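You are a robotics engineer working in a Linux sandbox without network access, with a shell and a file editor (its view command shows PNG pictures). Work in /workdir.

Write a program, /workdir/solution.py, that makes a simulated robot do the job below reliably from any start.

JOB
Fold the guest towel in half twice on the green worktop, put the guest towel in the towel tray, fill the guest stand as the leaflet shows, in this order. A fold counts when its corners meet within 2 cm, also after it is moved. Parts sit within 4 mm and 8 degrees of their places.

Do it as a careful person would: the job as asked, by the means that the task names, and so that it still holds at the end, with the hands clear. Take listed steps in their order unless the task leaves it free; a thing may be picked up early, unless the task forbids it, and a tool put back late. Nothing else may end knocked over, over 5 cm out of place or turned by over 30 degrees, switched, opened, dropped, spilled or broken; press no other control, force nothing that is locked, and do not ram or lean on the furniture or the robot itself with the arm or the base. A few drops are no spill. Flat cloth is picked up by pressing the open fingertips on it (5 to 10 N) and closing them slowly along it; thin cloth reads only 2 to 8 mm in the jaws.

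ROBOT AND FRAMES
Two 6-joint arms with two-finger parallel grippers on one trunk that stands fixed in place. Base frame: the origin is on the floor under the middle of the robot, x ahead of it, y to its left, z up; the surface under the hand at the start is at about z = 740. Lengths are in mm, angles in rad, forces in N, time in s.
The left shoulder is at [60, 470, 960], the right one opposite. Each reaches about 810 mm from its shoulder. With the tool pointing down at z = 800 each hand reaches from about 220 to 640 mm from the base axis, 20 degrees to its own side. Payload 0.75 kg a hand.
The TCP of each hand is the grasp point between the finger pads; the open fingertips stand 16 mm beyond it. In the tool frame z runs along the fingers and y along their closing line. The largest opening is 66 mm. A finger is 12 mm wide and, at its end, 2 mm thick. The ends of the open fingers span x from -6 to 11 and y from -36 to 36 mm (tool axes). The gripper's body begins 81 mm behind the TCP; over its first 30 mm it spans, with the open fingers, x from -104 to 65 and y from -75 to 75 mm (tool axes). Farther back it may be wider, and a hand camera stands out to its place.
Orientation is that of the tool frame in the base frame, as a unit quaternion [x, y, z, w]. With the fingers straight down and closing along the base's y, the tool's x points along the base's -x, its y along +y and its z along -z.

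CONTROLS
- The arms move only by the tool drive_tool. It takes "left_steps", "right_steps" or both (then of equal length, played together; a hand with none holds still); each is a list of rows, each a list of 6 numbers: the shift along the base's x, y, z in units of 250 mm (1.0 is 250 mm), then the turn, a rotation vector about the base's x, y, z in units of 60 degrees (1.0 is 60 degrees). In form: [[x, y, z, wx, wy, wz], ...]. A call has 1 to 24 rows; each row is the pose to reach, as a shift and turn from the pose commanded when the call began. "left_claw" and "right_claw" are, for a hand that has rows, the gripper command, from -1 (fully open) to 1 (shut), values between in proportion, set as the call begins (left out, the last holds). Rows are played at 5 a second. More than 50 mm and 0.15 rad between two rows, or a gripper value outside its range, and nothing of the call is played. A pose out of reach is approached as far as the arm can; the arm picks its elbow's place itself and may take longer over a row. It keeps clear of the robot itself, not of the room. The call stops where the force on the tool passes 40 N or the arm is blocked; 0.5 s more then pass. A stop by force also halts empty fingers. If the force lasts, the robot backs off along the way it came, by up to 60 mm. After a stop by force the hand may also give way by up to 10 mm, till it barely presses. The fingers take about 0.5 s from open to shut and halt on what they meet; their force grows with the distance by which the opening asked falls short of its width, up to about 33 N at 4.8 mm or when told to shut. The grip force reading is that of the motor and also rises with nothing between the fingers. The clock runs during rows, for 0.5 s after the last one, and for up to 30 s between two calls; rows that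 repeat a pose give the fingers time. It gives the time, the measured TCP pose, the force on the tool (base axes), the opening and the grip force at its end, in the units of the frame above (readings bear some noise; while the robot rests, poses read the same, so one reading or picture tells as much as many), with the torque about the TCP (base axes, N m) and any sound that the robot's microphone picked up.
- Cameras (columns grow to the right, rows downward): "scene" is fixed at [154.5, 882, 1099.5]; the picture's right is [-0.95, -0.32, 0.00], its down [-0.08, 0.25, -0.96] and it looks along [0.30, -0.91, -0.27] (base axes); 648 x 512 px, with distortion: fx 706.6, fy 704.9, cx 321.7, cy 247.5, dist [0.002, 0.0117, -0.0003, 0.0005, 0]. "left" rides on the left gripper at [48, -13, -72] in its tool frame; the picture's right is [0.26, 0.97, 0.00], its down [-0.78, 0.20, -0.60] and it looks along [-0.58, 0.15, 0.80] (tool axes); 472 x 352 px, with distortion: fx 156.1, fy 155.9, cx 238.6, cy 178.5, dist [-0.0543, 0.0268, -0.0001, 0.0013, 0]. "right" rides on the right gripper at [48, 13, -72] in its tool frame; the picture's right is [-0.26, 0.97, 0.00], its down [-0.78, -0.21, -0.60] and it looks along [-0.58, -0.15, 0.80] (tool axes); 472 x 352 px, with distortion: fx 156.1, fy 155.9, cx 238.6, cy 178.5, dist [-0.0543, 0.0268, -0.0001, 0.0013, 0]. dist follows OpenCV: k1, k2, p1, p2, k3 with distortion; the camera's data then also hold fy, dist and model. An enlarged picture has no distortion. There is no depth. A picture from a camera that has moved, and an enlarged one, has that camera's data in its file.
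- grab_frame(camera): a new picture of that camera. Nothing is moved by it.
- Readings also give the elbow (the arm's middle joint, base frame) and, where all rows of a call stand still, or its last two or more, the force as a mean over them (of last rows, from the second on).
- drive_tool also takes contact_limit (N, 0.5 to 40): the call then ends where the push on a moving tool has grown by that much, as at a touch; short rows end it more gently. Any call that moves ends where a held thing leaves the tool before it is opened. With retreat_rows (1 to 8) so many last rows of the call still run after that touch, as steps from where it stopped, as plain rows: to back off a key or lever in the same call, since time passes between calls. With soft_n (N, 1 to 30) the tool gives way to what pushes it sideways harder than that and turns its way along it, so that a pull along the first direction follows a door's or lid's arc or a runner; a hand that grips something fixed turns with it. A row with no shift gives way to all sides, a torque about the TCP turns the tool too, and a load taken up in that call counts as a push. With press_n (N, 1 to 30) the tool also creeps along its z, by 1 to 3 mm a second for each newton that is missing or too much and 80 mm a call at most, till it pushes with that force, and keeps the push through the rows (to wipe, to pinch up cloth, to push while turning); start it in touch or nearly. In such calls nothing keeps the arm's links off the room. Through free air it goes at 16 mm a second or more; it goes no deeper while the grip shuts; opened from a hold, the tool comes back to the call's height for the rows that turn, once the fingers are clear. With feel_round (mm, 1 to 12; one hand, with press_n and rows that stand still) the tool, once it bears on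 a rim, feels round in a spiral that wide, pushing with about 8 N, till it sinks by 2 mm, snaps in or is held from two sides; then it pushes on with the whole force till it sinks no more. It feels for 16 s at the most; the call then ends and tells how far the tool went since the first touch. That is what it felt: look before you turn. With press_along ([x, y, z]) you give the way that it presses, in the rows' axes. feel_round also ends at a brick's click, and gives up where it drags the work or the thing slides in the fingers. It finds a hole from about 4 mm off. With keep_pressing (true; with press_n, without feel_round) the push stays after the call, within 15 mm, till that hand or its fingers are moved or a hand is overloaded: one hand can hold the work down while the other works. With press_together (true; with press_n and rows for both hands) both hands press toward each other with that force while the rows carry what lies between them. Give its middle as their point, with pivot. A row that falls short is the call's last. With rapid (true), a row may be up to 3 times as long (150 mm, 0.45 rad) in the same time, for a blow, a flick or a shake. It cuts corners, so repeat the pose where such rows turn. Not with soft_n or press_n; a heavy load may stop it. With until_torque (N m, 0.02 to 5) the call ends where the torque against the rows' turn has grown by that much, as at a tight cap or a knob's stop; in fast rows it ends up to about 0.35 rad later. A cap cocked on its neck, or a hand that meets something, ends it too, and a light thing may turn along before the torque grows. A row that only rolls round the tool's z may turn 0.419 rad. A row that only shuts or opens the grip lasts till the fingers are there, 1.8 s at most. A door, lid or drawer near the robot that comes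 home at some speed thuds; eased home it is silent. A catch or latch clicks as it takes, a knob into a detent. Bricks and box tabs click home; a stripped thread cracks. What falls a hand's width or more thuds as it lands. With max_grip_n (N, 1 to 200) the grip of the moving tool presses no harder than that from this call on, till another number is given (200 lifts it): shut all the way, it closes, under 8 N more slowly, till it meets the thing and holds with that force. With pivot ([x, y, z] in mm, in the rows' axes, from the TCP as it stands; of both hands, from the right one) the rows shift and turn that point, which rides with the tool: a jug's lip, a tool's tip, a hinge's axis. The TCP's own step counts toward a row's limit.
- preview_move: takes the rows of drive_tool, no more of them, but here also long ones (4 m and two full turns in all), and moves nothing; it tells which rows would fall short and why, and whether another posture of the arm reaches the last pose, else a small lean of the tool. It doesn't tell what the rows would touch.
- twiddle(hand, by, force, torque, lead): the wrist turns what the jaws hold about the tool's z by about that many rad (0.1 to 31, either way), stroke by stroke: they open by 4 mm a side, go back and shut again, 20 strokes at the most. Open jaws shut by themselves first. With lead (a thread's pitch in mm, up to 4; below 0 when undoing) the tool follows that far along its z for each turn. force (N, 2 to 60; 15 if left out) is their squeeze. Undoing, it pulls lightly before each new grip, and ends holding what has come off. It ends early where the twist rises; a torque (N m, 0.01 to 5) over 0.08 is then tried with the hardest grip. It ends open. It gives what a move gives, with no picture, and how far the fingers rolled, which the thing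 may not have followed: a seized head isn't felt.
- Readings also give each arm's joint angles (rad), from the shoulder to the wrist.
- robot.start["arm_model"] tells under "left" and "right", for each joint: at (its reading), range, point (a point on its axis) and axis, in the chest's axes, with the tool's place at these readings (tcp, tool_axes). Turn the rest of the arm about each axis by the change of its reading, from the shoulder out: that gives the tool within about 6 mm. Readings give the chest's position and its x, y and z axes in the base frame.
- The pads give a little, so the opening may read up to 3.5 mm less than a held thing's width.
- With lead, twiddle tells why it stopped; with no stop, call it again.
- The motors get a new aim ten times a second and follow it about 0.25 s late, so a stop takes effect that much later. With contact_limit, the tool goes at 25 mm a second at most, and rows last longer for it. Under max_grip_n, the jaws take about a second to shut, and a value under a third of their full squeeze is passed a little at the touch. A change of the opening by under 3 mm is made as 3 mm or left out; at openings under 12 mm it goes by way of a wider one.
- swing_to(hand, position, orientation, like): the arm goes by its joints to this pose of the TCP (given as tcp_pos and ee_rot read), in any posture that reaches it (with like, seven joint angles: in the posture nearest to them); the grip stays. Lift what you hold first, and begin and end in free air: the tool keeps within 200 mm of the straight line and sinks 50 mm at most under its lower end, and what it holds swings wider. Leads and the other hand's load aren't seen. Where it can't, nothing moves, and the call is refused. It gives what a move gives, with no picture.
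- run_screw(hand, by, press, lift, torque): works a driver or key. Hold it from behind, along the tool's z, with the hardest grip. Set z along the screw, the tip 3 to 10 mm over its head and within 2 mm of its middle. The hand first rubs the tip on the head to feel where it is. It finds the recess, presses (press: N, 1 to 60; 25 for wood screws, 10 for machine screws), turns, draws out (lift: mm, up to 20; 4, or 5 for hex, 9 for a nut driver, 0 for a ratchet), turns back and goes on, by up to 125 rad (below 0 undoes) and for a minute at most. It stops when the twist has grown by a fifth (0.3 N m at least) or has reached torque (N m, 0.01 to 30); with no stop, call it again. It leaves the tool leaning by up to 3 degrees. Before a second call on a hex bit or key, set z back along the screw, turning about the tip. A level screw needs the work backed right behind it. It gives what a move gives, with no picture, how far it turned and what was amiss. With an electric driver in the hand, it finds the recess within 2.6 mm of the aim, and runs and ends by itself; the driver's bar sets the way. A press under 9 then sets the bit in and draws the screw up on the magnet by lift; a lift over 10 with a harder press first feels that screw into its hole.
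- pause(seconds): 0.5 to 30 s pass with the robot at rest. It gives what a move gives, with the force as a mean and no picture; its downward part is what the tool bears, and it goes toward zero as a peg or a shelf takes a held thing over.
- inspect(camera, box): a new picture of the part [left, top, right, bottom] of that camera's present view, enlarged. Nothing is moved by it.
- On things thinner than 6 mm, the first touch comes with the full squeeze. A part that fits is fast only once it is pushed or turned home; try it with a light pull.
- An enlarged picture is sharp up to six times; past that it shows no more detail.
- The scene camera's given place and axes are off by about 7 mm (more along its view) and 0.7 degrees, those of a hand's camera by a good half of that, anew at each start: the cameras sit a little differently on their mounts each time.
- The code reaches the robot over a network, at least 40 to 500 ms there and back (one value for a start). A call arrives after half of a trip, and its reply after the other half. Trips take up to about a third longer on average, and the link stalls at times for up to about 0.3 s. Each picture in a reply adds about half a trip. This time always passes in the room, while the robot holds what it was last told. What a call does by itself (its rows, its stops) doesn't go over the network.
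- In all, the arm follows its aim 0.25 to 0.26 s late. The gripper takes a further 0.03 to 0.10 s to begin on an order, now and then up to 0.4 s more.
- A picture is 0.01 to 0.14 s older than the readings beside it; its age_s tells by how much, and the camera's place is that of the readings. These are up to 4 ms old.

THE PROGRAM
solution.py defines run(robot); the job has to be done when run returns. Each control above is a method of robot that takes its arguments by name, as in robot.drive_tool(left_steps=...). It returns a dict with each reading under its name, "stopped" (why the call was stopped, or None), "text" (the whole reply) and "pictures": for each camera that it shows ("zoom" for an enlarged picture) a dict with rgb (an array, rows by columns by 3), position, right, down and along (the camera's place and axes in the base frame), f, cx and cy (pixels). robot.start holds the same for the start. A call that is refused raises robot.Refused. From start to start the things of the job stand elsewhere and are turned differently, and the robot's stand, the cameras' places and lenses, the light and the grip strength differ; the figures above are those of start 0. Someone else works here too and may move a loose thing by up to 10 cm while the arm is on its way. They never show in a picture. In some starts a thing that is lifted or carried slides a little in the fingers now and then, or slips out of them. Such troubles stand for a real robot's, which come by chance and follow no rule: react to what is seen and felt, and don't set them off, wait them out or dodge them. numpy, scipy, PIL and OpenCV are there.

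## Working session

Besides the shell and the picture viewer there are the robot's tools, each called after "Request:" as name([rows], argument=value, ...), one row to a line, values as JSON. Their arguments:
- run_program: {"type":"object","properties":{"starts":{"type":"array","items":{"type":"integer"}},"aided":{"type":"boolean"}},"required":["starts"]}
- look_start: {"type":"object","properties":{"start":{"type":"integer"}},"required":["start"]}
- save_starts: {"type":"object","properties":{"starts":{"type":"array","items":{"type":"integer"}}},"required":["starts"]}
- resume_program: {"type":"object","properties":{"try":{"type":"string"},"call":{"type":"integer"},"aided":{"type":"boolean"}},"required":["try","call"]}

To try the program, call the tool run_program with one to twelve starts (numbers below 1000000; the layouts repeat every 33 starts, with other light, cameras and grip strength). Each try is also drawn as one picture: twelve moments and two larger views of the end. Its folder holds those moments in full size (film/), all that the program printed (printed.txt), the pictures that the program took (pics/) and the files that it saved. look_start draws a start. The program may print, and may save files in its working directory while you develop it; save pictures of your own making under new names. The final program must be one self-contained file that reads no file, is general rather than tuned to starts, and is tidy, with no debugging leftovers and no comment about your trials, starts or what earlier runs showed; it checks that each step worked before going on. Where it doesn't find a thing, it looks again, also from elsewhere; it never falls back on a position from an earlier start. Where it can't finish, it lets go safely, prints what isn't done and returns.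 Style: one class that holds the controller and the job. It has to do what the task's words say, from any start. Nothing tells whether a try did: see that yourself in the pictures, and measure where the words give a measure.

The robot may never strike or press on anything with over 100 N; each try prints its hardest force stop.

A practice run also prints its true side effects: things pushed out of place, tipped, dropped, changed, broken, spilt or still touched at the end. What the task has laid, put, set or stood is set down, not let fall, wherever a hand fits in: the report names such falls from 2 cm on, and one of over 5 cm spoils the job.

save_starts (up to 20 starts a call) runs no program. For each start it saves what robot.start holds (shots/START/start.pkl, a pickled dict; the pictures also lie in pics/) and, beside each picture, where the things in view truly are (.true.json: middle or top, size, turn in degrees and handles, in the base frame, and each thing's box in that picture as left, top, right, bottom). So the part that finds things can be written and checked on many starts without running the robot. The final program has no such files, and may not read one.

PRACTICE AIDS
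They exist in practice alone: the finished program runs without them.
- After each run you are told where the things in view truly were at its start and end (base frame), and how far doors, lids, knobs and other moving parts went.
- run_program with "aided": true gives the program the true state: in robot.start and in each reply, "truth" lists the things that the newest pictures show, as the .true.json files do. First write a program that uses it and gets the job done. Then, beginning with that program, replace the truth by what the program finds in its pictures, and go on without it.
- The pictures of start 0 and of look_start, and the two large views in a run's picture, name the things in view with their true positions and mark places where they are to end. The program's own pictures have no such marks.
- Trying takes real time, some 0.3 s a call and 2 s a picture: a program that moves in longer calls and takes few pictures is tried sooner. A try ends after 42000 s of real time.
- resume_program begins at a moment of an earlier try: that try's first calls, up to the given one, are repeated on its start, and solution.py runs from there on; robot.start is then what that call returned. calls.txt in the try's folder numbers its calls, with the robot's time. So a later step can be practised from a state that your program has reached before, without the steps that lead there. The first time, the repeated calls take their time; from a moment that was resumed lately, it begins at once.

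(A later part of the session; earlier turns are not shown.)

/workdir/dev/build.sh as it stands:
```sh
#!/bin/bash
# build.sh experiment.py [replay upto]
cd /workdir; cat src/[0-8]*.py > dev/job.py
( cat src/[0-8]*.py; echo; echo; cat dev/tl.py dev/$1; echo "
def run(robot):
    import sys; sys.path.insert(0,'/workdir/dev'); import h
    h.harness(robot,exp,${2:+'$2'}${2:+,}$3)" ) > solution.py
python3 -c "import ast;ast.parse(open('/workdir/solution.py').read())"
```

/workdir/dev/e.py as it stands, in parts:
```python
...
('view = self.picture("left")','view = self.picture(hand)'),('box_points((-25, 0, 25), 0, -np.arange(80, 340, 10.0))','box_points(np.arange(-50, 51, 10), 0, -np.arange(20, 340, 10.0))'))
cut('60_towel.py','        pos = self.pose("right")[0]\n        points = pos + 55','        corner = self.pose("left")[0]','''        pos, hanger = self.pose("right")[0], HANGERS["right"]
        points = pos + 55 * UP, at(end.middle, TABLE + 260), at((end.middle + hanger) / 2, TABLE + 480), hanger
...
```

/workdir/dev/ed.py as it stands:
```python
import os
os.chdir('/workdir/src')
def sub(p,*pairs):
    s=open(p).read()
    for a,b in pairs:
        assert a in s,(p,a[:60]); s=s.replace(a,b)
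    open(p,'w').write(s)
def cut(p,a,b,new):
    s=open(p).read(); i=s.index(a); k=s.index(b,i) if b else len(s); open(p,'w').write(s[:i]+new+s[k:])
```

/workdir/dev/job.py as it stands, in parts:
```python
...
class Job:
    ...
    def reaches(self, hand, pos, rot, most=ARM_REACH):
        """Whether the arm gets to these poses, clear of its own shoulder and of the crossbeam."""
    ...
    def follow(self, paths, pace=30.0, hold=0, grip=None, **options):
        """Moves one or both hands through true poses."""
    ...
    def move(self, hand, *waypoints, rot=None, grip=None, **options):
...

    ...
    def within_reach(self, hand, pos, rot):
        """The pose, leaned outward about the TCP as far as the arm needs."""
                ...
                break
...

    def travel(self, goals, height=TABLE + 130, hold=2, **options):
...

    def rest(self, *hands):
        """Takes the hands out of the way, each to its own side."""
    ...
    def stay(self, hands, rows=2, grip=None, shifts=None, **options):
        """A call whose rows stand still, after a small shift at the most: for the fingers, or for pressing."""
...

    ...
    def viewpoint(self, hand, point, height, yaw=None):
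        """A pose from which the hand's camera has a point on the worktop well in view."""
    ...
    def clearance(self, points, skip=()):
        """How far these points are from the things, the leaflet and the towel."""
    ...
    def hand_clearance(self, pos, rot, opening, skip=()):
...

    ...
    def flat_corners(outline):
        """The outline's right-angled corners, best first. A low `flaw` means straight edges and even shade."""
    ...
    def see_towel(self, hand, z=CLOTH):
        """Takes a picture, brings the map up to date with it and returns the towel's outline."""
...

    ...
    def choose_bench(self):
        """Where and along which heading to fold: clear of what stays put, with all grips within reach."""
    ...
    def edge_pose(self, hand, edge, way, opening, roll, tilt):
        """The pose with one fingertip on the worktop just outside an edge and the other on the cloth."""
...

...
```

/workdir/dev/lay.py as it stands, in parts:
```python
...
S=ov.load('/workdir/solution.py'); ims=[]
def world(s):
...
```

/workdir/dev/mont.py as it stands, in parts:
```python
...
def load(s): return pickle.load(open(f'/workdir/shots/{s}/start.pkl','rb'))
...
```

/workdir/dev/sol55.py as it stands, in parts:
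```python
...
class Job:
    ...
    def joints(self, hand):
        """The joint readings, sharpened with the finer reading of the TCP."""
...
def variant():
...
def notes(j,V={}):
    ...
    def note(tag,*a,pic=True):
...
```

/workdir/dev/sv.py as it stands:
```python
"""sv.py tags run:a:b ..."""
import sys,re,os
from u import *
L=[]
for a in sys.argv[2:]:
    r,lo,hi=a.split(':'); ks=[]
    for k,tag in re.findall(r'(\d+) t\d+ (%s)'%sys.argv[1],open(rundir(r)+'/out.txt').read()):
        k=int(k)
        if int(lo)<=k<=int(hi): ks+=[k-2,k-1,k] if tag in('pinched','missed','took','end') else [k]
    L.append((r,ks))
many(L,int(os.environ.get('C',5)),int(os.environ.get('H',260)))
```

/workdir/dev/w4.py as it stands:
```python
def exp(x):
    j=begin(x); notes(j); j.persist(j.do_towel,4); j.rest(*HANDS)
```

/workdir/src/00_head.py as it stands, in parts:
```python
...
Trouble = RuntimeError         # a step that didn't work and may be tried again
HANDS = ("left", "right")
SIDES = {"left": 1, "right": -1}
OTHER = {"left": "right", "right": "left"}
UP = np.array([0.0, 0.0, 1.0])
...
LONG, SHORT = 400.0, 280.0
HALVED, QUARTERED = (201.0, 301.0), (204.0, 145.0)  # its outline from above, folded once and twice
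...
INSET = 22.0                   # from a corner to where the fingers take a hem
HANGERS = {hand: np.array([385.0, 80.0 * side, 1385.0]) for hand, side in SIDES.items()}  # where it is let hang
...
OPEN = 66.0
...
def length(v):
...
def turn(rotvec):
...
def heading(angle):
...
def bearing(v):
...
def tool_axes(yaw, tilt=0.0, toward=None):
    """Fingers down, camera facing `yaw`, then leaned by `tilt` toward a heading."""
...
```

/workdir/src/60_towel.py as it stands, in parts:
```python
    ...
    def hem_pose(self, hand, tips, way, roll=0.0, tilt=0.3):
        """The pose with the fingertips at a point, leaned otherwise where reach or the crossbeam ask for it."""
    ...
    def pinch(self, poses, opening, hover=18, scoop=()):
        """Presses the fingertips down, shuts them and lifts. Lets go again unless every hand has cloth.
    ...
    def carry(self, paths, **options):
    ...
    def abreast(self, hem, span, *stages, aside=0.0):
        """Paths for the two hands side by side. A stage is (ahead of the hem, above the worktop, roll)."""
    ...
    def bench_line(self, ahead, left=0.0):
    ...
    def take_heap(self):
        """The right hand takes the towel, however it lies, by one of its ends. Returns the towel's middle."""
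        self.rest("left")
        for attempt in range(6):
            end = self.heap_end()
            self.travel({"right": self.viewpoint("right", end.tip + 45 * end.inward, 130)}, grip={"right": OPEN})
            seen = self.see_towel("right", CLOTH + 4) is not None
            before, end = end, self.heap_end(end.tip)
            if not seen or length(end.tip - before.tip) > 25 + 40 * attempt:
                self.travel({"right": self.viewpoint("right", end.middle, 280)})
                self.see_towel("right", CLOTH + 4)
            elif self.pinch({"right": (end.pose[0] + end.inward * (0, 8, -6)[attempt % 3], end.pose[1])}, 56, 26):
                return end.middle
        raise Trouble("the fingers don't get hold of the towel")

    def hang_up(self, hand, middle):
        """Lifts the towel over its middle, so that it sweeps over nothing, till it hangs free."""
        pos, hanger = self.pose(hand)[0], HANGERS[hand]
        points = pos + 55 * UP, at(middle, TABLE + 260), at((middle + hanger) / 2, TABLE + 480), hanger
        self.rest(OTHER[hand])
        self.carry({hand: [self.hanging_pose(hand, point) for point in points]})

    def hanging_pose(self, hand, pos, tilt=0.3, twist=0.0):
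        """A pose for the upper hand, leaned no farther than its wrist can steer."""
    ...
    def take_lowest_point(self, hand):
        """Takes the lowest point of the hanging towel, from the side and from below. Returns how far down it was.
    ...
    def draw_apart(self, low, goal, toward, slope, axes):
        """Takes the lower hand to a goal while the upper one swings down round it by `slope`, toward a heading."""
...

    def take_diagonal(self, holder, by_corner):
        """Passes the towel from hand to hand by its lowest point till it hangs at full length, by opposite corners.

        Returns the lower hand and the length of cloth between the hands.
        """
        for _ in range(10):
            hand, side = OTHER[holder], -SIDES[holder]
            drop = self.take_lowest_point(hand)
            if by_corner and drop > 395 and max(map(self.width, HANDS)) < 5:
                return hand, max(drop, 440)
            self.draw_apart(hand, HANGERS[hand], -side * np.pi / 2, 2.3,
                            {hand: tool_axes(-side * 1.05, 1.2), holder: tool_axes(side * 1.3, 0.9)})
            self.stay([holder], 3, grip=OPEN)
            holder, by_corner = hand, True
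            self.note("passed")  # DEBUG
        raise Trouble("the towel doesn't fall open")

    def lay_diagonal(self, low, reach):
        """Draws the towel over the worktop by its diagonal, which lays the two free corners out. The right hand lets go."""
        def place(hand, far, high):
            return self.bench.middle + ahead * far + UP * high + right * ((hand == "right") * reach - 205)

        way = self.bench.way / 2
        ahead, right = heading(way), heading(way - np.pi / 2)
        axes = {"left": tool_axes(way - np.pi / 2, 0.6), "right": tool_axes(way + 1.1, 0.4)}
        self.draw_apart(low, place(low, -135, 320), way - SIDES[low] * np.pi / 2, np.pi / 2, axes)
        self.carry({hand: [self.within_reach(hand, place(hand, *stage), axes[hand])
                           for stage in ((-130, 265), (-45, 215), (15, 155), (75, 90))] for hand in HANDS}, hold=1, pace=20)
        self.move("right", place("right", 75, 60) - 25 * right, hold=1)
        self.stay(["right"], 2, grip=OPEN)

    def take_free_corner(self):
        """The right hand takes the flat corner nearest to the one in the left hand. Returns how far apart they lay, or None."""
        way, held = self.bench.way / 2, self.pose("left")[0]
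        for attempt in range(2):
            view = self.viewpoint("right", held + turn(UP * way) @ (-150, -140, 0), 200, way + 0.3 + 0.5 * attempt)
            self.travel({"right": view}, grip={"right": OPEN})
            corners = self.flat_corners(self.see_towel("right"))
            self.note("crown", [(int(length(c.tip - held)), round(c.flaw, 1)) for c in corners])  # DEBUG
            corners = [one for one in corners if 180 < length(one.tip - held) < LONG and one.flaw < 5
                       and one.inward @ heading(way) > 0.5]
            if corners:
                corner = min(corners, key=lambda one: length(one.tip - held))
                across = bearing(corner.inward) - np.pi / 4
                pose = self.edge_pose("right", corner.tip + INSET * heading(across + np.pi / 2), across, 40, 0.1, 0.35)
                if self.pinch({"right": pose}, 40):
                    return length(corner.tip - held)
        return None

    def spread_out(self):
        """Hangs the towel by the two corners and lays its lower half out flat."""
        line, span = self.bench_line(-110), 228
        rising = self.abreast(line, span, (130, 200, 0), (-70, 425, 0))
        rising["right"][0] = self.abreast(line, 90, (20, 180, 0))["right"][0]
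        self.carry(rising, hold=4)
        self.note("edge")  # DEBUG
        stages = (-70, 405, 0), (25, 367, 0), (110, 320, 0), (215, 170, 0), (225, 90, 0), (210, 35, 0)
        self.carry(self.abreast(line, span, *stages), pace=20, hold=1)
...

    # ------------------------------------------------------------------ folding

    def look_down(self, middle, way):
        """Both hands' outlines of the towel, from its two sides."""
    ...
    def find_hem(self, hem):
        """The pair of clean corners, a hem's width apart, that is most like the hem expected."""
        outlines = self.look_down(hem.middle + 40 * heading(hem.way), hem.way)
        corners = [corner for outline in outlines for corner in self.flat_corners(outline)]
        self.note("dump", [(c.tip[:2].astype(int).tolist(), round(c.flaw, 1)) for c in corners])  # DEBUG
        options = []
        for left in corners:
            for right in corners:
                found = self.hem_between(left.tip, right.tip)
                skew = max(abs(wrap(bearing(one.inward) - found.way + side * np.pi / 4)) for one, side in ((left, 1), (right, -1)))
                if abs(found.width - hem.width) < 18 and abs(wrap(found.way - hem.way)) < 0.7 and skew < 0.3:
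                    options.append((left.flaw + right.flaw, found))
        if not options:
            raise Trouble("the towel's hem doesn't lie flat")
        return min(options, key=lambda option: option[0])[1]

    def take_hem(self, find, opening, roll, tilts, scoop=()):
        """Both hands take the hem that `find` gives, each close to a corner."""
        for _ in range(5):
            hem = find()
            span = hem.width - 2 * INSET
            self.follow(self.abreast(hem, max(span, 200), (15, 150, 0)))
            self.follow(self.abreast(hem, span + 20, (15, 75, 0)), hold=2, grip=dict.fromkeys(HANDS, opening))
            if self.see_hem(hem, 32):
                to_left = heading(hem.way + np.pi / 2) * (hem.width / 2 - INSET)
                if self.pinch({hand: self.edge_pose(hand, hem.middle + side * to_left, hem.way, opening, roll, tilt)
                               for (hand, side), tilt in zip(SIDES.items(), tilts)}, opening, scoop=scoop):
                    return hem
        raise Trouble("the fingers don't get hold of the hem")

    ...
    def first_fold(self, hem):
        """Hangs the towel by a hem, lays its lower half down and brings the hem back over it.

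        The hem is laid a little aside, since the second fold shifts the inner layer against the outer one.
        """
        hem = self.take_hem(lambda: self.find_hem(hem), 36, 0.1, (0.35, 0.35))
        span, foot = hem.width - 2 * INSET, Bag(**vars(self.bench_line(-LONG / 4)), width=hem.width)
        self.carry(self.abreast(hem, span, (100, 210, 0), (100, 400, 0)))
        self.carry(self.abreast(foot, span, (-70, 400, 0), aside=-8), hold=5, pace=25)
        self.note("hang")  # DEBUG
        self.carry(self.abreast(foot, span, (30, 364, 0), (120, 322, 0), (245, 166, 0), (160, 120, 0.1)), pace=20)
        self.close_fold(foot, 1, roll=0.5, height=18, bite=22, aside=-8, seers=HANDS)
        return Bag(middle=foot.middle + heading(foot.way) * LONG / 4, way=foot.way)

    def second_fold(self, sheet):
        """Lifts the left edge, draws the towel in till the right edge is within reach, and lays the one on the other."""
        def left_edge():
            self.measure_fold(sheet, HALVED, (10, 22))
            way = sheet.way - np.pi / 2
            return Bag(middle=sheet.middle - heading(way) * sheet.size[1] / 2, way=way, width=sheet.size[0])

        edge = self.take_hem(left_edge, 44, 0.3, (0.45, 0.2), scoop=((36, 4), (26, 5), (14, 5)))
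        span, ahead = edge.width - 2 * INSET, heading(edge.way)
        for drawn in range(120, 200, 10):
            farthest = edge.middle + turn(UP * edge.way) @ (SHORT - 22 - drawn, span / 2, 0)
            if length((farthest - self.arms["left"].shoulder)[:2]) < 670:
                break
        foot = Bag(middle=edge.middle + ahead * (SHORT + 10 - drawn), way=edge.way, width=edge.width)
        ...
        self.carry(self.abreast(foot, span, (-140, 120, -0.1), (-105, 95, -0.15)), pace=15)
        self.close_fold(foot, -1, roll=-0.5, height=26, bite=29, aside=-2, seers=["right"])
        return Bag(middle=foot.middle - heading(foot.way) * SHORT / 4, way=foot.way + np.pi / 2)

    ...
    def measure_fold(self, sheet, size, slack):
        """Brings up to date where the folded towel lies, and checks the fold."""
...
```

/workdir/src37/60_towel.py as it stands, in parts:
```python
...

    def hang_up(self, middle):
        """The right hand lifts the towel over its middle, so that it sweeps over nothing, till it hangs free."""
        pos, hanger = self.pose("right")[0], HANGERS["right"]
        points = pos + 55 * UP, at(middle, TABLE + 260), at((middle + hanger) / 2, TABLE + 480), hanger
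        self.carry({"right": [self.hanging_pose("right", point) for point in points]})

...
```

View /workdir/view/a.png

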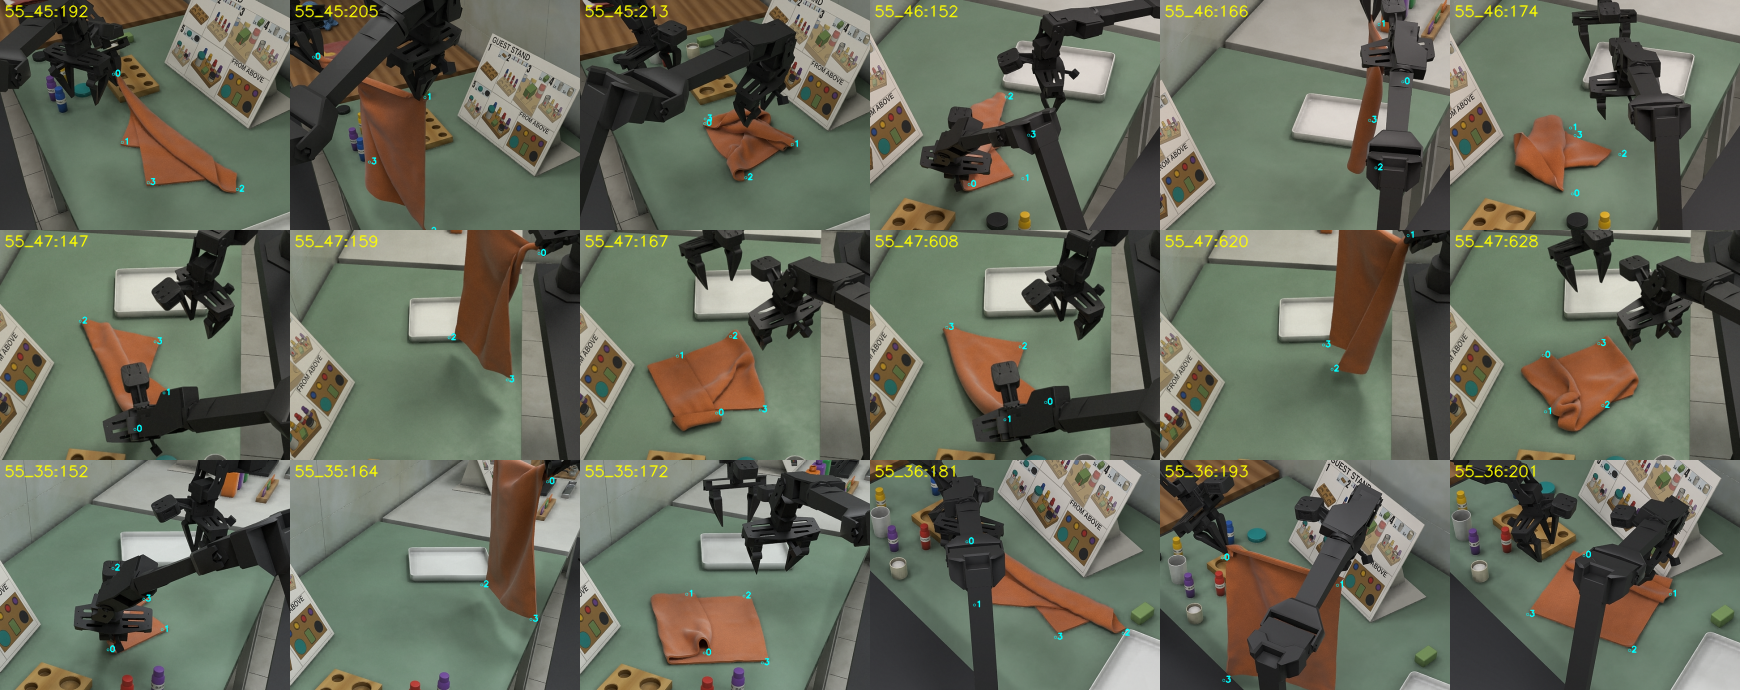

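```bash
cd /workdir/dev; cat lay.py; grep -h CYCLE ../runs/055_*/out.txt | uniq | head -20
```

```text
"""bench and parking plans on all layouts from the truth"""
import ov,h,u,numpy as np,cv2,sys,pickle,time
S=ov.load('/workdir/solution.py'); ims=[]
def world(s):
    j=S.Job(h.Proxy(None,'29_14')); T=u.truth0(s)
    for n,t in j.things.items():
        tt=T.get(h.NAME.get(n,n))
        if tt: j.assume(t,S.Bag(pos=S.at(tt.get('centre',tt.get('top')),740),yaw=np.radians(tt['yaw'])),1)
    P=lambda p:S.paint(S.MAP_SHAPE,[S.to_cells(p)[:,::-1]])
    w=T.get('green worktop') or dict(top=[602,-197],size=[1320,730],yaw=-90); top=P(u.rect(w['top'],w['size'],w['yaw'],740)); leaf=np.zeros(S.MAP_SHAPE,bool)
    l=T.get('leaflet'); c=l['centre'] if l else np.array(T['guest stand']['centre'])+[200,-100,0]
    leaf=(S.MAP_POINTS[...,0]>c[0]-65)&(abs(S.MAP_POINTS[...,1]-c[1])<150)
    t=T['guest towel']
    j.ground=S.Bag(margin=S.ndimage.distance_transform_edt(np.pad(top&~leaf,1))[1:-1,1:-1]*2,towel=P(np.array(t['corners']+t['own_corners'])),leaflet=S.ndimage.maximum_filter(np.cumsum(leaf,0)*4,(13,15)).clip(0,270))
    return j
if __name__=='__main__':
  for s in range(33):
    j=world(s); t0=time.time(); j.bench=j.choose_bench(); out=[]
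    def bring(t,done,choose):
        for k in range(3):
            if done(): return
            p=choose()
            if p.merit<-10: out.append(t.name+' FAIL'); t.known=False; return
            j.assume(t,p.goal,1); out.append('%s%s%d%s'%(t.name[:3],p.hand[0].upper(),p.merit,'' if p.goal.pos[1]>j.bench.middle[1] else '*'))
    j.bring=bring; j.clear_bench(); print(s,S.fmt(j.bench),' '.join(out),'%.0fs'%(time.time()-t0))
CYCLE {} {mid=[484,-68,740] way=0.6 mer=31 roo=63}
CYCLE {} {mid=[428,-108,740] way=0.5 mer=28 roo=42}
CYCLE {} {mid=[460,-84,740] way=0.6 mer=32 roo=50}
CYCLE {} {mid=[468,-76,740] way=0.6 mer=29 roo=44}
CYCLE {} {mid=[500,-52,740] way=0.6 mer=29 roo=62}
CYCLE {} {mid=[476,-44,740] way=0.6 mer=27 roo=44}
CYCLE {} {mid=[476,-44,740] way=0.6 mer=27 roo=43}
```

```bash
cd /workdir/dev; cat > lay2.py <<'E'
from lay import *
import os
W={}
for s in range(33):
    j=world(s); j.bench=j.choose_bench(); W[s]=j
def show(dw,x0,y0):
    R=[]
    for s,j in W.items():
        way=j.bench.way+dw; F=S.turn(S.UP*way); P=lambda x,y:j.bench.middle+F@(x0+x,y0+y,0)
        r=[]
        for hand,x,tilt in(('left',118,0.45),('right',-118,0.2)):
            pos,rot=j.edge_pose(hand,P(x,0),way-np.pi/2,36,0.1,tilt)
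            r+=[np.arccos(-rot[2,2]),j.reaches(hand,pos,rot,600),j.hand_clearance(pos+5*S.UP,rot,36,S.PARTS+['towel'])]
        r.append(S.length((P(118,-22)-j.arms['left'].shoulder)[:2]))
        for y in(-330,-400): r.append(j.clearance(np.array([P(x,y)+5*S.UP for x in np.linspace(-140,140,15)]),S.PARTS+['towel']).min())
        r.append(j.clearance(np.array([P(x,0)+5*S.UP for x in np.linspace(-140,140,15)]),S.PARTS+['towel']).min())
        R.append([j.bench.way]+r)
    R=np.array(R,float); np.set_printoptions(precision=2,suppress=True,linewidth=200); print(dw,x0,y0); print(np.percentile(R,[0,10,50,90,100],axis=0))
print('way Ltilt Lreach Lclear Rtilt Rreach Rclear Ldist right330 right400 leftedge')
for a in((0,0,140),(0,15,140),(-0.2,10,140),(0,0,160),(0.15,0,150)): show(*a)
E
python3 lay2.py
```

```text
way Ltilt Lreach Lclear Rtilt Rreach Rclear Ldist right330 right400 leftedge
0 0 140
[[  0.4    0.45   1.    -4.18   0.21   1.    60.67 518.79 -16.2  -20.4    5.4 ]
 [  0.52   0.46   1.     9.46   0.21   1.    62.45 557.35  -3.29 -20.4   28.88]
 [  0.6    0.46   1.    21.23   0.22   1.    62.45 582.04  40.86 -13.14  48.88]
 [  0.88   0.46   1.    31.11   0.22   1.    64.08 592.97 125.87  86.77  75.66]
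 [  0.9    0.47   1.    42.56   0.25   1.    64.08 614.37 354.68 421.53 107.25]]
0 15 140
[[  0.4    0.44   1.   -12.74   0.22   1.    62.45 518.94 -12.34 -20.4   -6.83]
 [  0.52   0.46   1.     3.07   0.22   1.    62.45 559.61  -5.5  -20.4   18.35]
 [  0.6    0.46   1.    13.56   0.22   1.    62.45 585.76  42.16  -0.7   40.32]
 [  0.88   0.46   1.    26.06   0.22   1.    62.45 597.88 136.19  98.94  66.57]
 [  0.9    0.47   1.    42.37   0.22   1.    62.45 614.64 350.12 417.69  99.44]]
-0.2 10 140
[[  0.4    0.42   1.   -20.88   0.22   1.    57.14 547.31 -20.23 -20.4  -17.4 ]
 [  0.52   0.44   1.    -2.81   0.22   1.    62.45 586.46   1.6  -20.4   -2.68]
 [  0.6    0.47   1.    17.86   0.22   1.    62.45 616.89  47.71 -11.07  54.61]
 [  0.88   0.49   1.    36.01   0.22   1.    62.45 629.5  129.67  72.4   83.71]
 [  0.9    0.54   1.    44.13   0.31   1.    62.45 643.05 390.28 458.93 116.94]]
0 0 160
[[  0.4    0.46   1.     0.63   0.2    1.    52.15 498.79   3.13 -21.5   14.36]
 [  0.52   0.46   1.     1.17   0.22   1.    60.67 538.19  10.11 -20.4   18.93]
 [  0.6    0.46   1.    14.79   0.22   1.    62.45 563.74  57.93  -1.49  35.39]
 [  0.88   0.46   1.    26.29   0.25   1.    62.45 574.03 134.32  96.84  64.72]
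 [  0.9    0.46   1.    42.56   0.4    1.    65.56 594.37 335.94 402.32  90.17]]
0.15 0 150
[[  0.4    0.46   1.     0.63   0.2    1.    49.7  487.39 -17.47 -47.5   16.46]
 [  0.52   0.46   1.    11.87   0.22   1.    58.75 526.25  -9.5  -20.4   26.44]
 [  0.6    0.46   1.    24.16   0.22   1.    62.45 551.47  46.62   6.34  50.39]
 [  0.88   0.46   1.    34.37   0.28   1.    62.45 565.31 136.7  114.42  83.5 ]
 [  0.9    0.46   1.    42.56   0.44   1.    65.56 588.42 315.6  380.17 105.71]]
```

```bash
cd /workdir/dev; cp -r ../src ../src55; python3 - <<'E'
from ed import *
cut('60_towel.py','    def lay_diagonal(','    # ------------------------------------------------------------------ folding','''    def lay_diagonal(self, low, reach):
        """Draws the towel over the worktop by its diagonal, which lays the two free corners out. The left hand lets go."""
        def place(hand, far, high):
            return self.bench.middle + ahead * far + UP * high + right * ((hand == "right") * reach - 205)

        way = self.bench.way / 2
        ahead, right = heading(way), heading(way - np.pi / 2)
        axes = {"left": tool_axes(way - np.pi / 2, 0.6), "right": tool_axes(way + 1.1, 0.4)}
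        self.draw_apart(low, place(low, -145, 320), way - SIDES[low] * np.pi / 2, np.pi / 2, axes)
        self.note("diagonal", low)  # DEBUG
        self.carry({hand: [self.within_reach(hand, place(hand, *stage), axes[hand])
                           for stage in ((-145, 265), (-45, 215), (30, 160), (75, 90))] for hand in HANDS}, hold=1, pace=20)
        self.move("left", place("left", 75, 60) + 25 * right, hold=1)
        self.stay(["left"], 2, grip=OPEN)

    def take_free_corner(self):
        """The left hand takes the corner that shares a long edge with the one in the right hand, if it lies flat."""
        way, held = self.bench.way / 2, self.pose("right")[0]
        for attempt in range(2):
            view = self.viewpoint("left", held + turn(UP * way) @ (-130, 300, 0), 190, way - 0.7 - 0.5 * attempt)
            self.travel({"left": view}, grip={"left": OPEN})
            corners = self.flat_corners(self.see_towel("left"))
            self.note("crown", [(int(length(c.tip - held)), round(c.flaw, 1)) for c in corners])  # DEBUG
            corners = [one for one in corners if 290 < length(one.tip - held) < LONG and one.flaw < 6
                       and one.inward @ heading(way) > 0.5]
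            if corners:
                across = bearing(corners[0].inward) + np.pi / 4
                pose = self.edge_pose("left", corners[0].tip + INSET * heading(across - np.pi / 2), across, 40, 0.1, 0.35)
                if self.pinch({"left": pose}, 40):
                    return True
        return False

    def spread_out(self):
        """Hangs the towel by its long edge and lays it down with the left hem flat. Returns where that should be.

        The right corner was caught in the air, so the cloth may be wound round it. That doesn't reach to the left hem.
        """
        def lead(span, *stages, **options):
            self.carry(self.abreast(self.bench_line(-145, 123 - span / 2), span, *stages), **options)

        lead(300, (160, 190, 0))
        lead(340, (-40, 315, 0), hold=4)
        self.note("edge")  # DEBUG
        lead(335, (-40, 285, 0), (50, 248, 0), (125, 205, 0), pace=20)
        lead(300, (235, 70, -0.2), (255, 34, -0.45), pace=20, hold=1)
        self.note("laid")  # DEBUG
        self.stay(HANDS, 2, grip=50)
        self.follow(self.abreast(self.bench_line(125, -27), 300, (0, 90, -0.3)))
        return Bag(middle=self.bench_line(-5, 145).middle, way=self.bench.way - np.pi / 2, width=SHORT)

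    def open_out(self):
        """Gets the towel to lie with one short hem flat. Returns where that should be."""
        middle = self.take_heap()
        for attempt in range(4):
            self.hang_up(self.bench.middle if attempt else middle)
            self.lay_diagonal(*self.take_diagonal(passes=1 - attempt % 2))
            if self.take_free_corner():
                return self.spread_out()
        raise Trouble("the towel doesn't open out")

''')
sub('60_towel.py',
('''    def hang_up(self, hand, middle):
        """Lifts the towel over its middle, so that it sweeps over nothing, till it hangs free."""
        pos, hanger = self.pose(hand)[0], HANGERS[hand]
''','''    def hang_up(self, middle):
        """The right hand lifts the towel over its middle, so that it sweeps over nothing, till it hangs free."""
        pos, hanger = self.pose("right")[0], HANGERS["right"]
'''),
('''        self.rest(OTHER[hand])
        self.carry({hand: [self.hanging_pose(hand, point) for point in points]})''','''        self.rest("left")
        self.carry({"right": [self.hanging_pose("right", point) for point in points]})'''),
("def take_diagonal(self, holder, by_corner):","def take_diagonal(self, passes):"),
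('''        for _ in range(10):
            hand, side = OTHER[holder], -SIDES[holder]
            drop = self.take_lowest_point(hand)
            if by_corner and drop''','''        for passed, hand in enumerate(HANDS * 5):
            holder, side = OTHER[hand], SIDES[hand]
            drop = self.take_lowest_point(hand)
            if passed >= passes and drop'''),
("            holder, by_corner = hand, True\n",""),
('''        hem = self.take_hem(lambda: self.find_hem(hem), 36, 0.1, (0.35, 0.35))
        span, foot = hem.width - 2 * INSET, Bag(**vars(self.bench_line(-LONG / 4)), width=hem.width)
        self.carry(self.abreast(hem, span, (100, 210, 0), (100, 400, 0)))
''','''        hem = self.take_hem(lambda: self.find_hem(hem), 36, 0.1)
        span, foot = SHORT - 2 * INSET, Bag(**vars(self.bench_line(-LONG / 4)), width=SHORT)
        self.carry(self.abreast(hem, span, (130, 230, 0), (160, 400, 0)))
        self.carry(self.abreast(Bag(middle=self.bench.middle, way=foot.way - np.pi / 4), span, (-60, 420, 0)))
'''),
("def take_hem(self, find, opening, roll, tilts, scoop=()):","def take_hem(self, find, opening, roll, scoop=()):"),
("zip(SIDES.items(), tilts)","zip(SIDES.items(), (0.45, 0.2))"),
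("44, 0.3, (0.45, 0.2), scoop","44, 0.3, scoop"),
("self.look_down(hem.middle + 40 * heading(hem.way), hem.way)","self.look_down(hem.middle + 40 * heading(hem.way), hem.way)"),
)
E
./build.sh w4.py; python3 lay.py 2>&1 | awk '{print $1, NF-6}' | sort -k2 -n | head -14 | tr '\n' ';'
```

```text
13 3;15 3;25 3;14 4;2 4;22 4;23 4;27 4;30 4;31 4;6 4;9 4;0 5;12 5;
```

```bash
cd /workdir/dev; for s in 36 37 46 35; do sed -n '/ sheet /,/ close /p' ../runs/055_start$s/out.txt | grep -v 'back\|close' | cut -c1-170 | head -12; done; C=6 H=230 python3 sv.py 'missed|pinched' 55_36:245:275 55_37:430:455 55_46:305:335
```

```text
244 t405 sheet {mid=[431,-82,740] way=0.46 siz=[200,299] fil=0.94} C[[-77,169,3],[-89,-108,3],[-85,-115,15],[-77,159,9]]
248 t414 hover [[121,160],[-80,169]] C[[-77,169,3],[-89,-108,3],[-85,-115,15],[-77,159,9]]
254 t425 pressed [[-0.2,-1.5,-2.3],[0.5,1.7,-1]]
  STOP 257 row 4 (right hand): the held thing left the tool; the commanded 
262 t438 pinched  l8.1{} r5.5{0:[20,2,8],3:[16,-2,-1]}
264 t443 hang 130 C[[-74,199,149],[-65,15,3],[-62,11,14],[-74,193,158]]
275 t454 end  C[[-69,44,28],[-66,19,3],[-63,14,13],[-70,35,33]]
281 t462 sheet {mid=[426,-27,740] way=0.33 siz=[209,145] fil=0.93} C[[-67,38,23],[-66,20,3],[-64,15,11],[-70,25,16]]
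426 t695 sheet {mid=[465,-75,740] way=0.59 siz=[205,299] fil=0.94} C[[-81,152,4],[-85,-126,3],[-90,-135,9],[-89,141,6]]
430 t703 hover [[105,148],[-88,153]] C[[-81,152,4],[-85,-126,3],[-90,-135,9],[-89,141,6]]
435 t713 pressed [[0.2,1.3,0.6],[0.1,-0.3,-2.2]]
  STOP 438 row 5 (right hand): the held thing left the tool; the commanded 
443 t723 pinched  l8.8{} r3.9{0:[14,-0,13],3:[18,-1,-2]}
445 t727 hang 130 C[[-78,177,147],[-68,-1,3],[-72,-9,9],[-87,176,158]]
456 t737 end  C[[-65,20,27],[-68,-3,3],[-72,-9,12],[-76,15,34]]
462 t746 sheet {mid=[459,-21,740] way=0.49 siz=[209,141] fil=0.94} C[[-60,7,21],[-64,-4,3],[-70,-11,9],[-70,-3,16]]
303 t448 sheet {mid=[511,-44,740] way=0.53 siz=[202,298] fil=0.94} C[[-74,143,15],[-94,-131,8],[-91,-122,3],[-73,154,3]]
307 t456 hover [[118,142],[-73,155]] C[[-74,143,15],[-94,-131,8],[-91,-122,3],[-73,154,3]]
312 t464 pressed [[0.2,-0.3,0.9],[-1.4,0.2,0.8]]
  STOP 315 row 4 (right hand): the held thing left the tool; the commanded 
320 t476 pinched  l7.6{} r4.3{0:[15,-3,0],3:[16,1,5]}
322 t479 hang 150 C[[-67,198,156],[-63,11,8],[-60,19,3],[-66,202,151]]
333 t487 end  C[[-61,36,35],[-64,18,8],[-60,25,3],[-60,42,33]]
339 t495 sheet {mid=[499,35,740] way=0.44 siz=[207,143] fil=0.94} C[[-62,23,14],[-62,18,9],[-58,25,3],[-57,29,22]]
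208 t347 sheet {mid=[497,-52,740] way=0.58 siz=[202,294] fil=0.95} C[[-70,151,3],[-79,-126,3],[-82,-134,9],[-78,138,7]]
212 t356 hover [[115,149],[-75,153]] C[[-70,151,3],[-79,-126,3],[-82,-134,9],[-78,138,7]]
218 t367 pressed [[2.2,-1.8,-0.9],[0.9,3.9,-1.1]]
226 t381 pinched  l6.6{} r3.1{0:[12,-0,6],3:[17,-1,-4]}
228 t386 hang 140 C[[-66,185,158],[-64,9,3],[-65,1,9],[-73,184,165]]
239 t397 end  C[[-61,31,33],[-64,16,3],[-67,7,11],[-68,26,39]]
245 t406 sheet {mid=[471,12,740] way=0.49 siz=[205,142] fil=0.93} C[[-63,23,26],[-64,17,3],[-67,8,9],[-73,14,14]]
```

View /workdir/view/a.png

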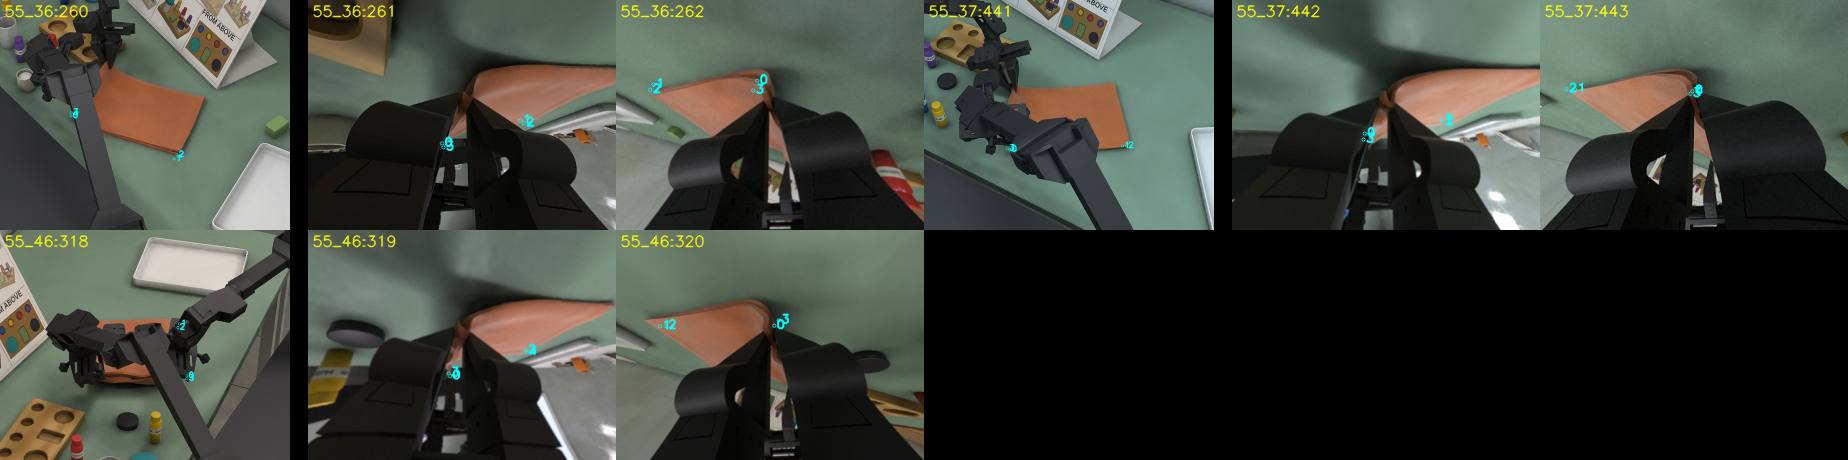

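```bash
cd /workdir/dev; python3 - <<'E'
from ed import *
sub('60_towel.py',("height=26, bite=29, aside=-2,","height=26, bite=23, aside=-1,"))
E
cat > o1.py <<'E'
def exp(x):
    import snap as SN
    j=SN.load(Job,x,'37_2',298); notes(j); j.look_down(j.bench.middle,j.bench.way)
    sheet=j.first_fold(j.open_out()); j.measure_fold(sheet,HALVED,(99,99))
E
./build.sh o1.py 37_2 298
```

```text
(no output)
```

Request:
resume_program(try="037_start2", call=298, aided=true)

```text
start 2: the program ran to its end; ended at 591 s after 111 calls; force stops 0; side effects: none; picture: runs/056_start2/film.png
truly, at the start (base frame, mm): guest towel middle [461.0, -57.0, 763.0], its own corners [[373.0, -38.0, 743.0], [450.0, -124.0, 743.0], [573.0, -151.0, 743.0], [384.0, -25.0, 770.0]], 24% lying open; green worktop top [620.0, -25.0, 740.0], turned -95.0 degrees; cotton pot middle [507.0, 516.0, 761.0], turned -97.0 degrees; guest tumbler middle [439.0, 387.0, 776.0], turned 172.0 degrees; wrapped guest soap middle [489.0, 176.0, 754.0], turned -27.0 degrees; blue miniature middle [361.0, 386.0, 777.0], turned -118.0 degrees; yellow miniature middle [453.0, 458.0, 777.0], turned 13.0 degrees; red miniature middle [432.0, 164.0, 777.0], turned 4.0 degrees; purple miniature middle [371.0, 38.0, 777.0], turned -26.0 degrees; pot lid middle [351.0, 284.0, 747.0], turned 122.0 degrees; tumbler cover middle [325.0, 139.0, 747.0], turned -111.0 degrees; guest stand middle [586.0, 324.0, 751.0], turned -95.0 degrees
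truly, at the end (base frame, mm): guest towel middle [536.0, -9.0, 754.0], its own corners [[497.0, 140.0, 766.0], [350.0, 74.0, 743.0], [483.0, -51.0, 753.0], [656.0, -192.0, 743.0]], 36% lying open; green worktop top [620.0, -25.0, 740.0], turned -95.0 degrees; towel tray top [550.0, -430.0, 744.0], turned -68.0 degrees; cotton pot middle [507.0, 516.0, 761.0], turned -97.0 degrees; guest tumbler middle [439.0, 387.0, 776.0], turned 172.0 degrees; wrapped guest soap middle [642.0, 492.0, 754.0], turned 85.0 degrees; blue miniature middle [361.0, 386.0, 777.0], turned -118.0 degrees; yellow miniature middle [453.0, 458.0, 777.0], turned 13.0 degrees; red miniature middle [430.0, 300.0, 777.0], turned 31.0 degrees; purple miniature middle [397.0, 220.0, 777.0], turned -9.0 degrees; pot lid middle [351.0, 284.0, 747.0], turned 122.0 degrees; tumbler cover middle [318.0, 186.0, 747.0], turned -85.0 degrees; guest stand middle [586.0, 324.0, 751.0], turned -95.0 degrees; leaflet middle [815.0, 278.0, 873.0], turned -89.0 degrees
```

```bash
cd /workdir/dev; grep -v ' tip \|pressed' ../runs/056_*/out.txt | cut -c1-180 ; C=6 H=230 python3 sv.py 'diagonal|crown|edge|laid|dump|hang|sheet' 56_2:0:999
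```

```text
314 t440 pinched  r8.1{}
333 t468 took 291 l2.3{1:[10,-0,21],2:[-3,-42,7]} r8.1{}
336 t474 passed  C[[7,57,419],[7,145,634],[-2,71,329],[-113,97,220]]
350 t490 took 432 l2.2{1:[8,-4,21]} r2.5{3:[17,-1,5]}
353 t496 diagonal right C[[-143,14,153],[-87,215,296],[-142,-51,99],[-221,-192,309]]
359 t507 crown [[450,6.2]] C[[33,-24,3],[158,170,3],[-65,-62,3],[-14,-254,73]]
362 t510 crown [[210,4.2],[451,5.6]] C[[33,-24,3],[158,170,3],[-65,-62,3],[-14,-254,73]]
379 t540 took 434 l2.0{1:[9,2,-0]} r2.3{3:[20,-3,2]}
382 t546 diagonal left C[[-137,127,124],[-76,243,316],[-171,-45,85],[-217,-176,310]]
388 t557 crown [[330,2.7],[438,5.9]] C[[-13,72,4],[110,170,3],[-100,-71,4],[-11,-258,76]]
397 t569 pinched  l3.9{0:[17,-1,9]} r2.3{3:[18,-0,-1]}
400 t575 edge  C[[-188,135,316],[-170,165,95],[-194,0,192],[-182,-237,334]]
403 t581 laid  C[[111,146,37],[-26,191,3],[14,13,14],[97,-197,40]]
409 t588 dump [[[493,139],4.8],[[345,75],4.4],[[514,158],9.4]] C[[133,162,26],[-26,191,3],[13,12,13],[76,-202,3]]
Traceback (most recent call last):
  File "/workdir/dev/h.py", line 52, in harness
    try: fn(x)
         ~~^^^
  File "solution.py", line 1994, in exp
    sheet=j.first_fold(j.open_out()); j.measure_fold(sheet,HALVED,(99,99))
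  File "solution.py", line 1781, in first_fold
    hem = self.take_hem(lambda: self.find_hem(hem), 36, 0.1)
  File "solution.py", line 1742, in take_hem
    hem = find()
  File "solution.py", line 1781, in <lambda>
    hem = self.take_hem(lambda: self.find_hem(hem), 36, 0.1)
                                ~~~~~~~~~~~~~^^^^^
  File "solution.py", line 1736, in find_hem
    raise Trouble("the towel's hem doesn't lie flat")
RuntimeError: the towel's hem doesn't lie flat
[409 t589 r537] end
```

View /workdir/view/a.png

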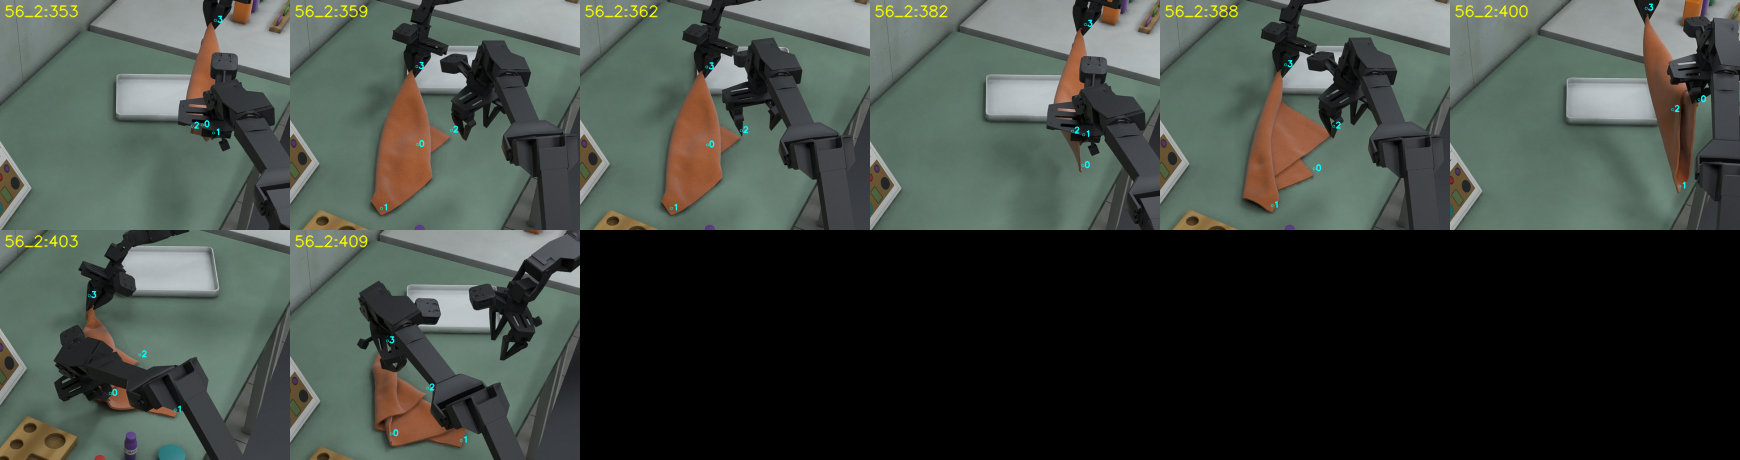

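```bash
cd /workdir/dev; cp ../src/60_towel.py 60_long.py.txt; cp ../src55/60_towel.py ../src/60_towel.py; python3 - <<'E'
from ed import *
sub('60_towel.py',("height=26, bite=29, aside=-2,","height=26, bite=23, aside=-1,"),
("span, foot = hem.width - 2 * INSET, Bag(**vars(self.bench_line(-LONG / 4)), width=hem.width)","span, foot = SHORT - 2 * INSET, Bag(**vars(self.bench_line(-LONG / 4)), width=SHORT)"),
("        self.carry({hand: [self.within_reach(hand, place(hand, *stage), axes[hand])\n","        self.note(\"diagonal\", low)  # DEBUG\n        self.carry({hand: [self.within_reach(hand, place(hand, *stage), axes[hand])\n"))
E
(python3 snap.py sol55.py 55_46 163 &  python3 snap.py sol55.py 55_45 202; wait); python3 snap.py sol55.py 55_36 240; ls snaps
cat > o2.py <<'E'
def spread(self,twist=2.3,steep=1,lean=0.0):
    line, span = self.bench_line(-110), 228
    def stages(span,*st,part=1):
        p=self.abreast(line, span, *st)
        p['left']=[self.within_reach('left',pos,rot@turn(UP*-twist*part)) for pos,rot in p['left']]; return p
    def shot(tag):
        self.robot.grab_frame(camera='left'); self.robot.grab_frame(camera='right'); self.note(tag,self.joints('left')[5])
    rising = stages(span, (130, 200, 0),part=0.3)
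    rising["right"][0] = self.abreast(line, 90, (20, 180, 0))["right"][0]
    self.carry(rising)
    if steep:
        self.carry({'left':stages(130,(30,500,0))['left'],'right':[self.hem_pose('right',self.bench_line(-80,-80).middle+330*UP,line.way,0,0.8)]},hold=4); shot('end')
    self.carry(stages(span,(-70, 425, 0)), hold=4); shot('end')
    self.carry(stages(span,(-70, 405, 0), (25, 367, 0), (110, 320, 0), (215, 170, 0), (225, 90, 0), (210, 35, 0)), pace=20, hold=1)
    self.stay(HANDS, 2, grip=50)
    self.follow(stages(span, (190, 100, 0))); self.note('dump')
def exp(x):
    import snap as SN
    j=SN.load(Job,x,*SNAP); notes(j); spread(j,**variant())
E
cat > b.sh <<'E'
#!/bin/bash
# b.sh exp.py run call 'variants'
( cat $1; echo "SNAP=('$2',$3)" ) > _e.py; ./build.sh _e.py $2 $3; [ -n "$4" ] && echo "$4" > var.txt
E
chmod +x b.sh; ./b.sh o2.py 55_46 163 'steep=1 steep=0'
```

```text
37_2_298.pkl
52_38_590.pkl
52_40_125.pkl
55_36_240.pkl
55_45_202.pkl
55_46_163.pkl
```

Request:
resume_program(try="055_start46", call=163, aided=true)

```text
start 46: the program ran to its end; ended at 246 s after 1 calls; force stops 0; side effects: guest towel is still touched; picture: runs/057_start46/film.png
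truly, at the start (base frame, mm): guest towel middle [526.0, -65.0, 764.0], its own corners [[439.0, -71.0, 743.0], [530.0, -128.0, 743.0], [669.0, -106.0, 743.0], [451.0, -52.0, 793.0]], 22% lying open; green worktop top [635.0, -13.0, 740.0], turned -84.0 degrees; towel tray top [533.0, -426.0, 744.0], turned -75.0 degrees; cotton pot middle [420.0, 552.0, 761.0], turned 41.0 degrees; guest tumbler middle [337.0, 380.0, 776.0], turned 130.0 degrees; wrapped guest soap middle [498.0, 28.0, 754.0], turned -79.0 degrees; blue miniature middle [501.0, 521.0, 777.0], turned -132.0 degrees; yellow miniature middle [560.0, 64.0, 777.0], turned -8.0 degrees; red miniature middle [433.0, 347.0, 777.0], turned -16.0 degrees; purple miniature middle [347.0, 543.0, 777.0], turned 172.0 degrees; pot lid middle [400.0, 184.0, 747.0], turned 20.0 degrees; tumbler cover middle [352.0, 18.0, 747.0], turned 141.0 degrees; guest stand middle [540.0, 325.0, 751.0], turned -84.0 degrees
truly, at the end (base frame, mm): guest towel middle [500.0, -87.0, 828.0], its own corners [[423.0, 57.0, 959.0], [455.0, -146.0, 928.0], [667.0, -175.0, 743.0], [515.0, -222.0, 791.0]], 27% lying open; green worktop top [635.0, -13.0, 740.0], turned -84.0 degrees; towel tray top [533.0, -426.0, 744.0], turned -75.0 degrees; cotton pot middle [420.0, 552.0, 761.0], turned 41.0 degrees; guest tumbler middle [337.0, 380.0, 776.0], turned 130.0 degrees; wrapped guest soap middle [387.0, 458.0, 754.0], turned -84.0 degrees; blue miniature middle [501.0, 521.0, 777.0], turned -132.0 degrees; yellow miniature middle [323.0, 204.0, 777.0], turned 12.0 degrees; red miniature middle [433.0, 347.0, 777.0], turned -16.0 degrees; purple miniature middle [347.0, 543.0, 777.0], turned 172.0 degrees; pot lid middle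 [400.0, 184.0, 747.0], turned 20.0 degrees; tumbler cover middle [308.0, 283.0, 747.0], turned 172.0 degrees; guest stand middle [540.0, 325.0, 751.0], turned -84.0 degrees; towel tray middle [533.0, -426.0, 752.0], turned -75.0 degrees; leaflet middle [816.0, 192.0, 873.0], turned -93.0 degrees
```

Request:
resume_program(try="055_start46", call=163, aided=true)

```text
start 46: the program ran to its end; ended at 246 s after 1 calls; force stops 0; side effects: guest towel is still touched; picture: runs/058_start46/film.png
truly, at the start (base frame, mm): guest towel middle [526.0, -65.0, 764.0], its own corners [[439.0, -71.0, 743.0], [530.0, -128.0, 743.0], [669.0, -106.0, 743.0], [451.0, -52.0, 793.0]], 22% lying open; green worktop top [635.0, -13.0, 740.0], turned -84.0 degrees; towel tray top [533.0, -426.0, 744.0], turned -75.0 degrees; cotton pot middle [420.0, 552.0, 761.0], turned 41.0 degrees; guest tumbler middle [337.0, 380.0, 776.0], turned 130.0 degrees; wrapped guest soap middle [498.0, 28.0, 754.0], turned -79.0 degrees; blue miniature middle [501.0, 521.0, 777.0], turned -132.0 degrees; yellow miniature middle [560.0, 64.0, 777.0], turned -8.0 degrees; red miniature middle [433.0, 347.0, 777.0], turned -16.0 degrees; purple miniature middle [347.0, 543.0, 777.0], turned 172.0 degrees; pot lid middle [400.0, 184.0, 747.0], turned 20.0 degrees; tumbler cover middle [352.0, 18.0, 747.0], turned 141.0 degrees; guest stand middle [540.0, 325.0, 751.0], turned -84.0 degrees
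truly, at the end (base frame, mm): guest towel middle [500.0, -86.0, 828.0], its own corners [[423.0, 57.0, 959.0], [455.0, -146.0, 929.0], [668.0, -176.0, 743.0], [509.0, -222.0, 788.0]], 27% lying open; green worktop top [635.0, -13.0, 740.0], turned -84.0 degrees; towel tray top [533.0, -426.0, 744.0], turned -75.0 degrees; cotton pot middle [420.0, 552.0, 761.0], turned 41.0 degrees; guest tumbler middle [337.0, 380.0, 776.0], turned 130.0 degrees; wrapped guest soap middle [387.0, 458.0, 754.0], turned -84.0 degrees; blue miniature middle [501.0, 521.0, 777.0], turned -132.0 degrees; yellow miniature middle [323.0, 204.0, 777.0], turned 12.0 degrees; red miniature middle [433.0, 347.0, 777.0], turned -16.0 degrees; purple miniature middle [347.0, 543.0, 777.0], turned 172.0 degrees; pot lid middle [400.0, 184.0, 747.0], turned 20.0 degrees; tumbler cover middle [308.0, 283.0, 747.0], turned 172.0 degrees; guest stand middle [540.0, 325.0, 751.0], turned -84.0 degrees; towel tray middle [533.0, -426.0, 752.0], turned -75.0 degrees; leaflet middle [816.0, 192.0, 873.0], turned -93.0 degrees
```

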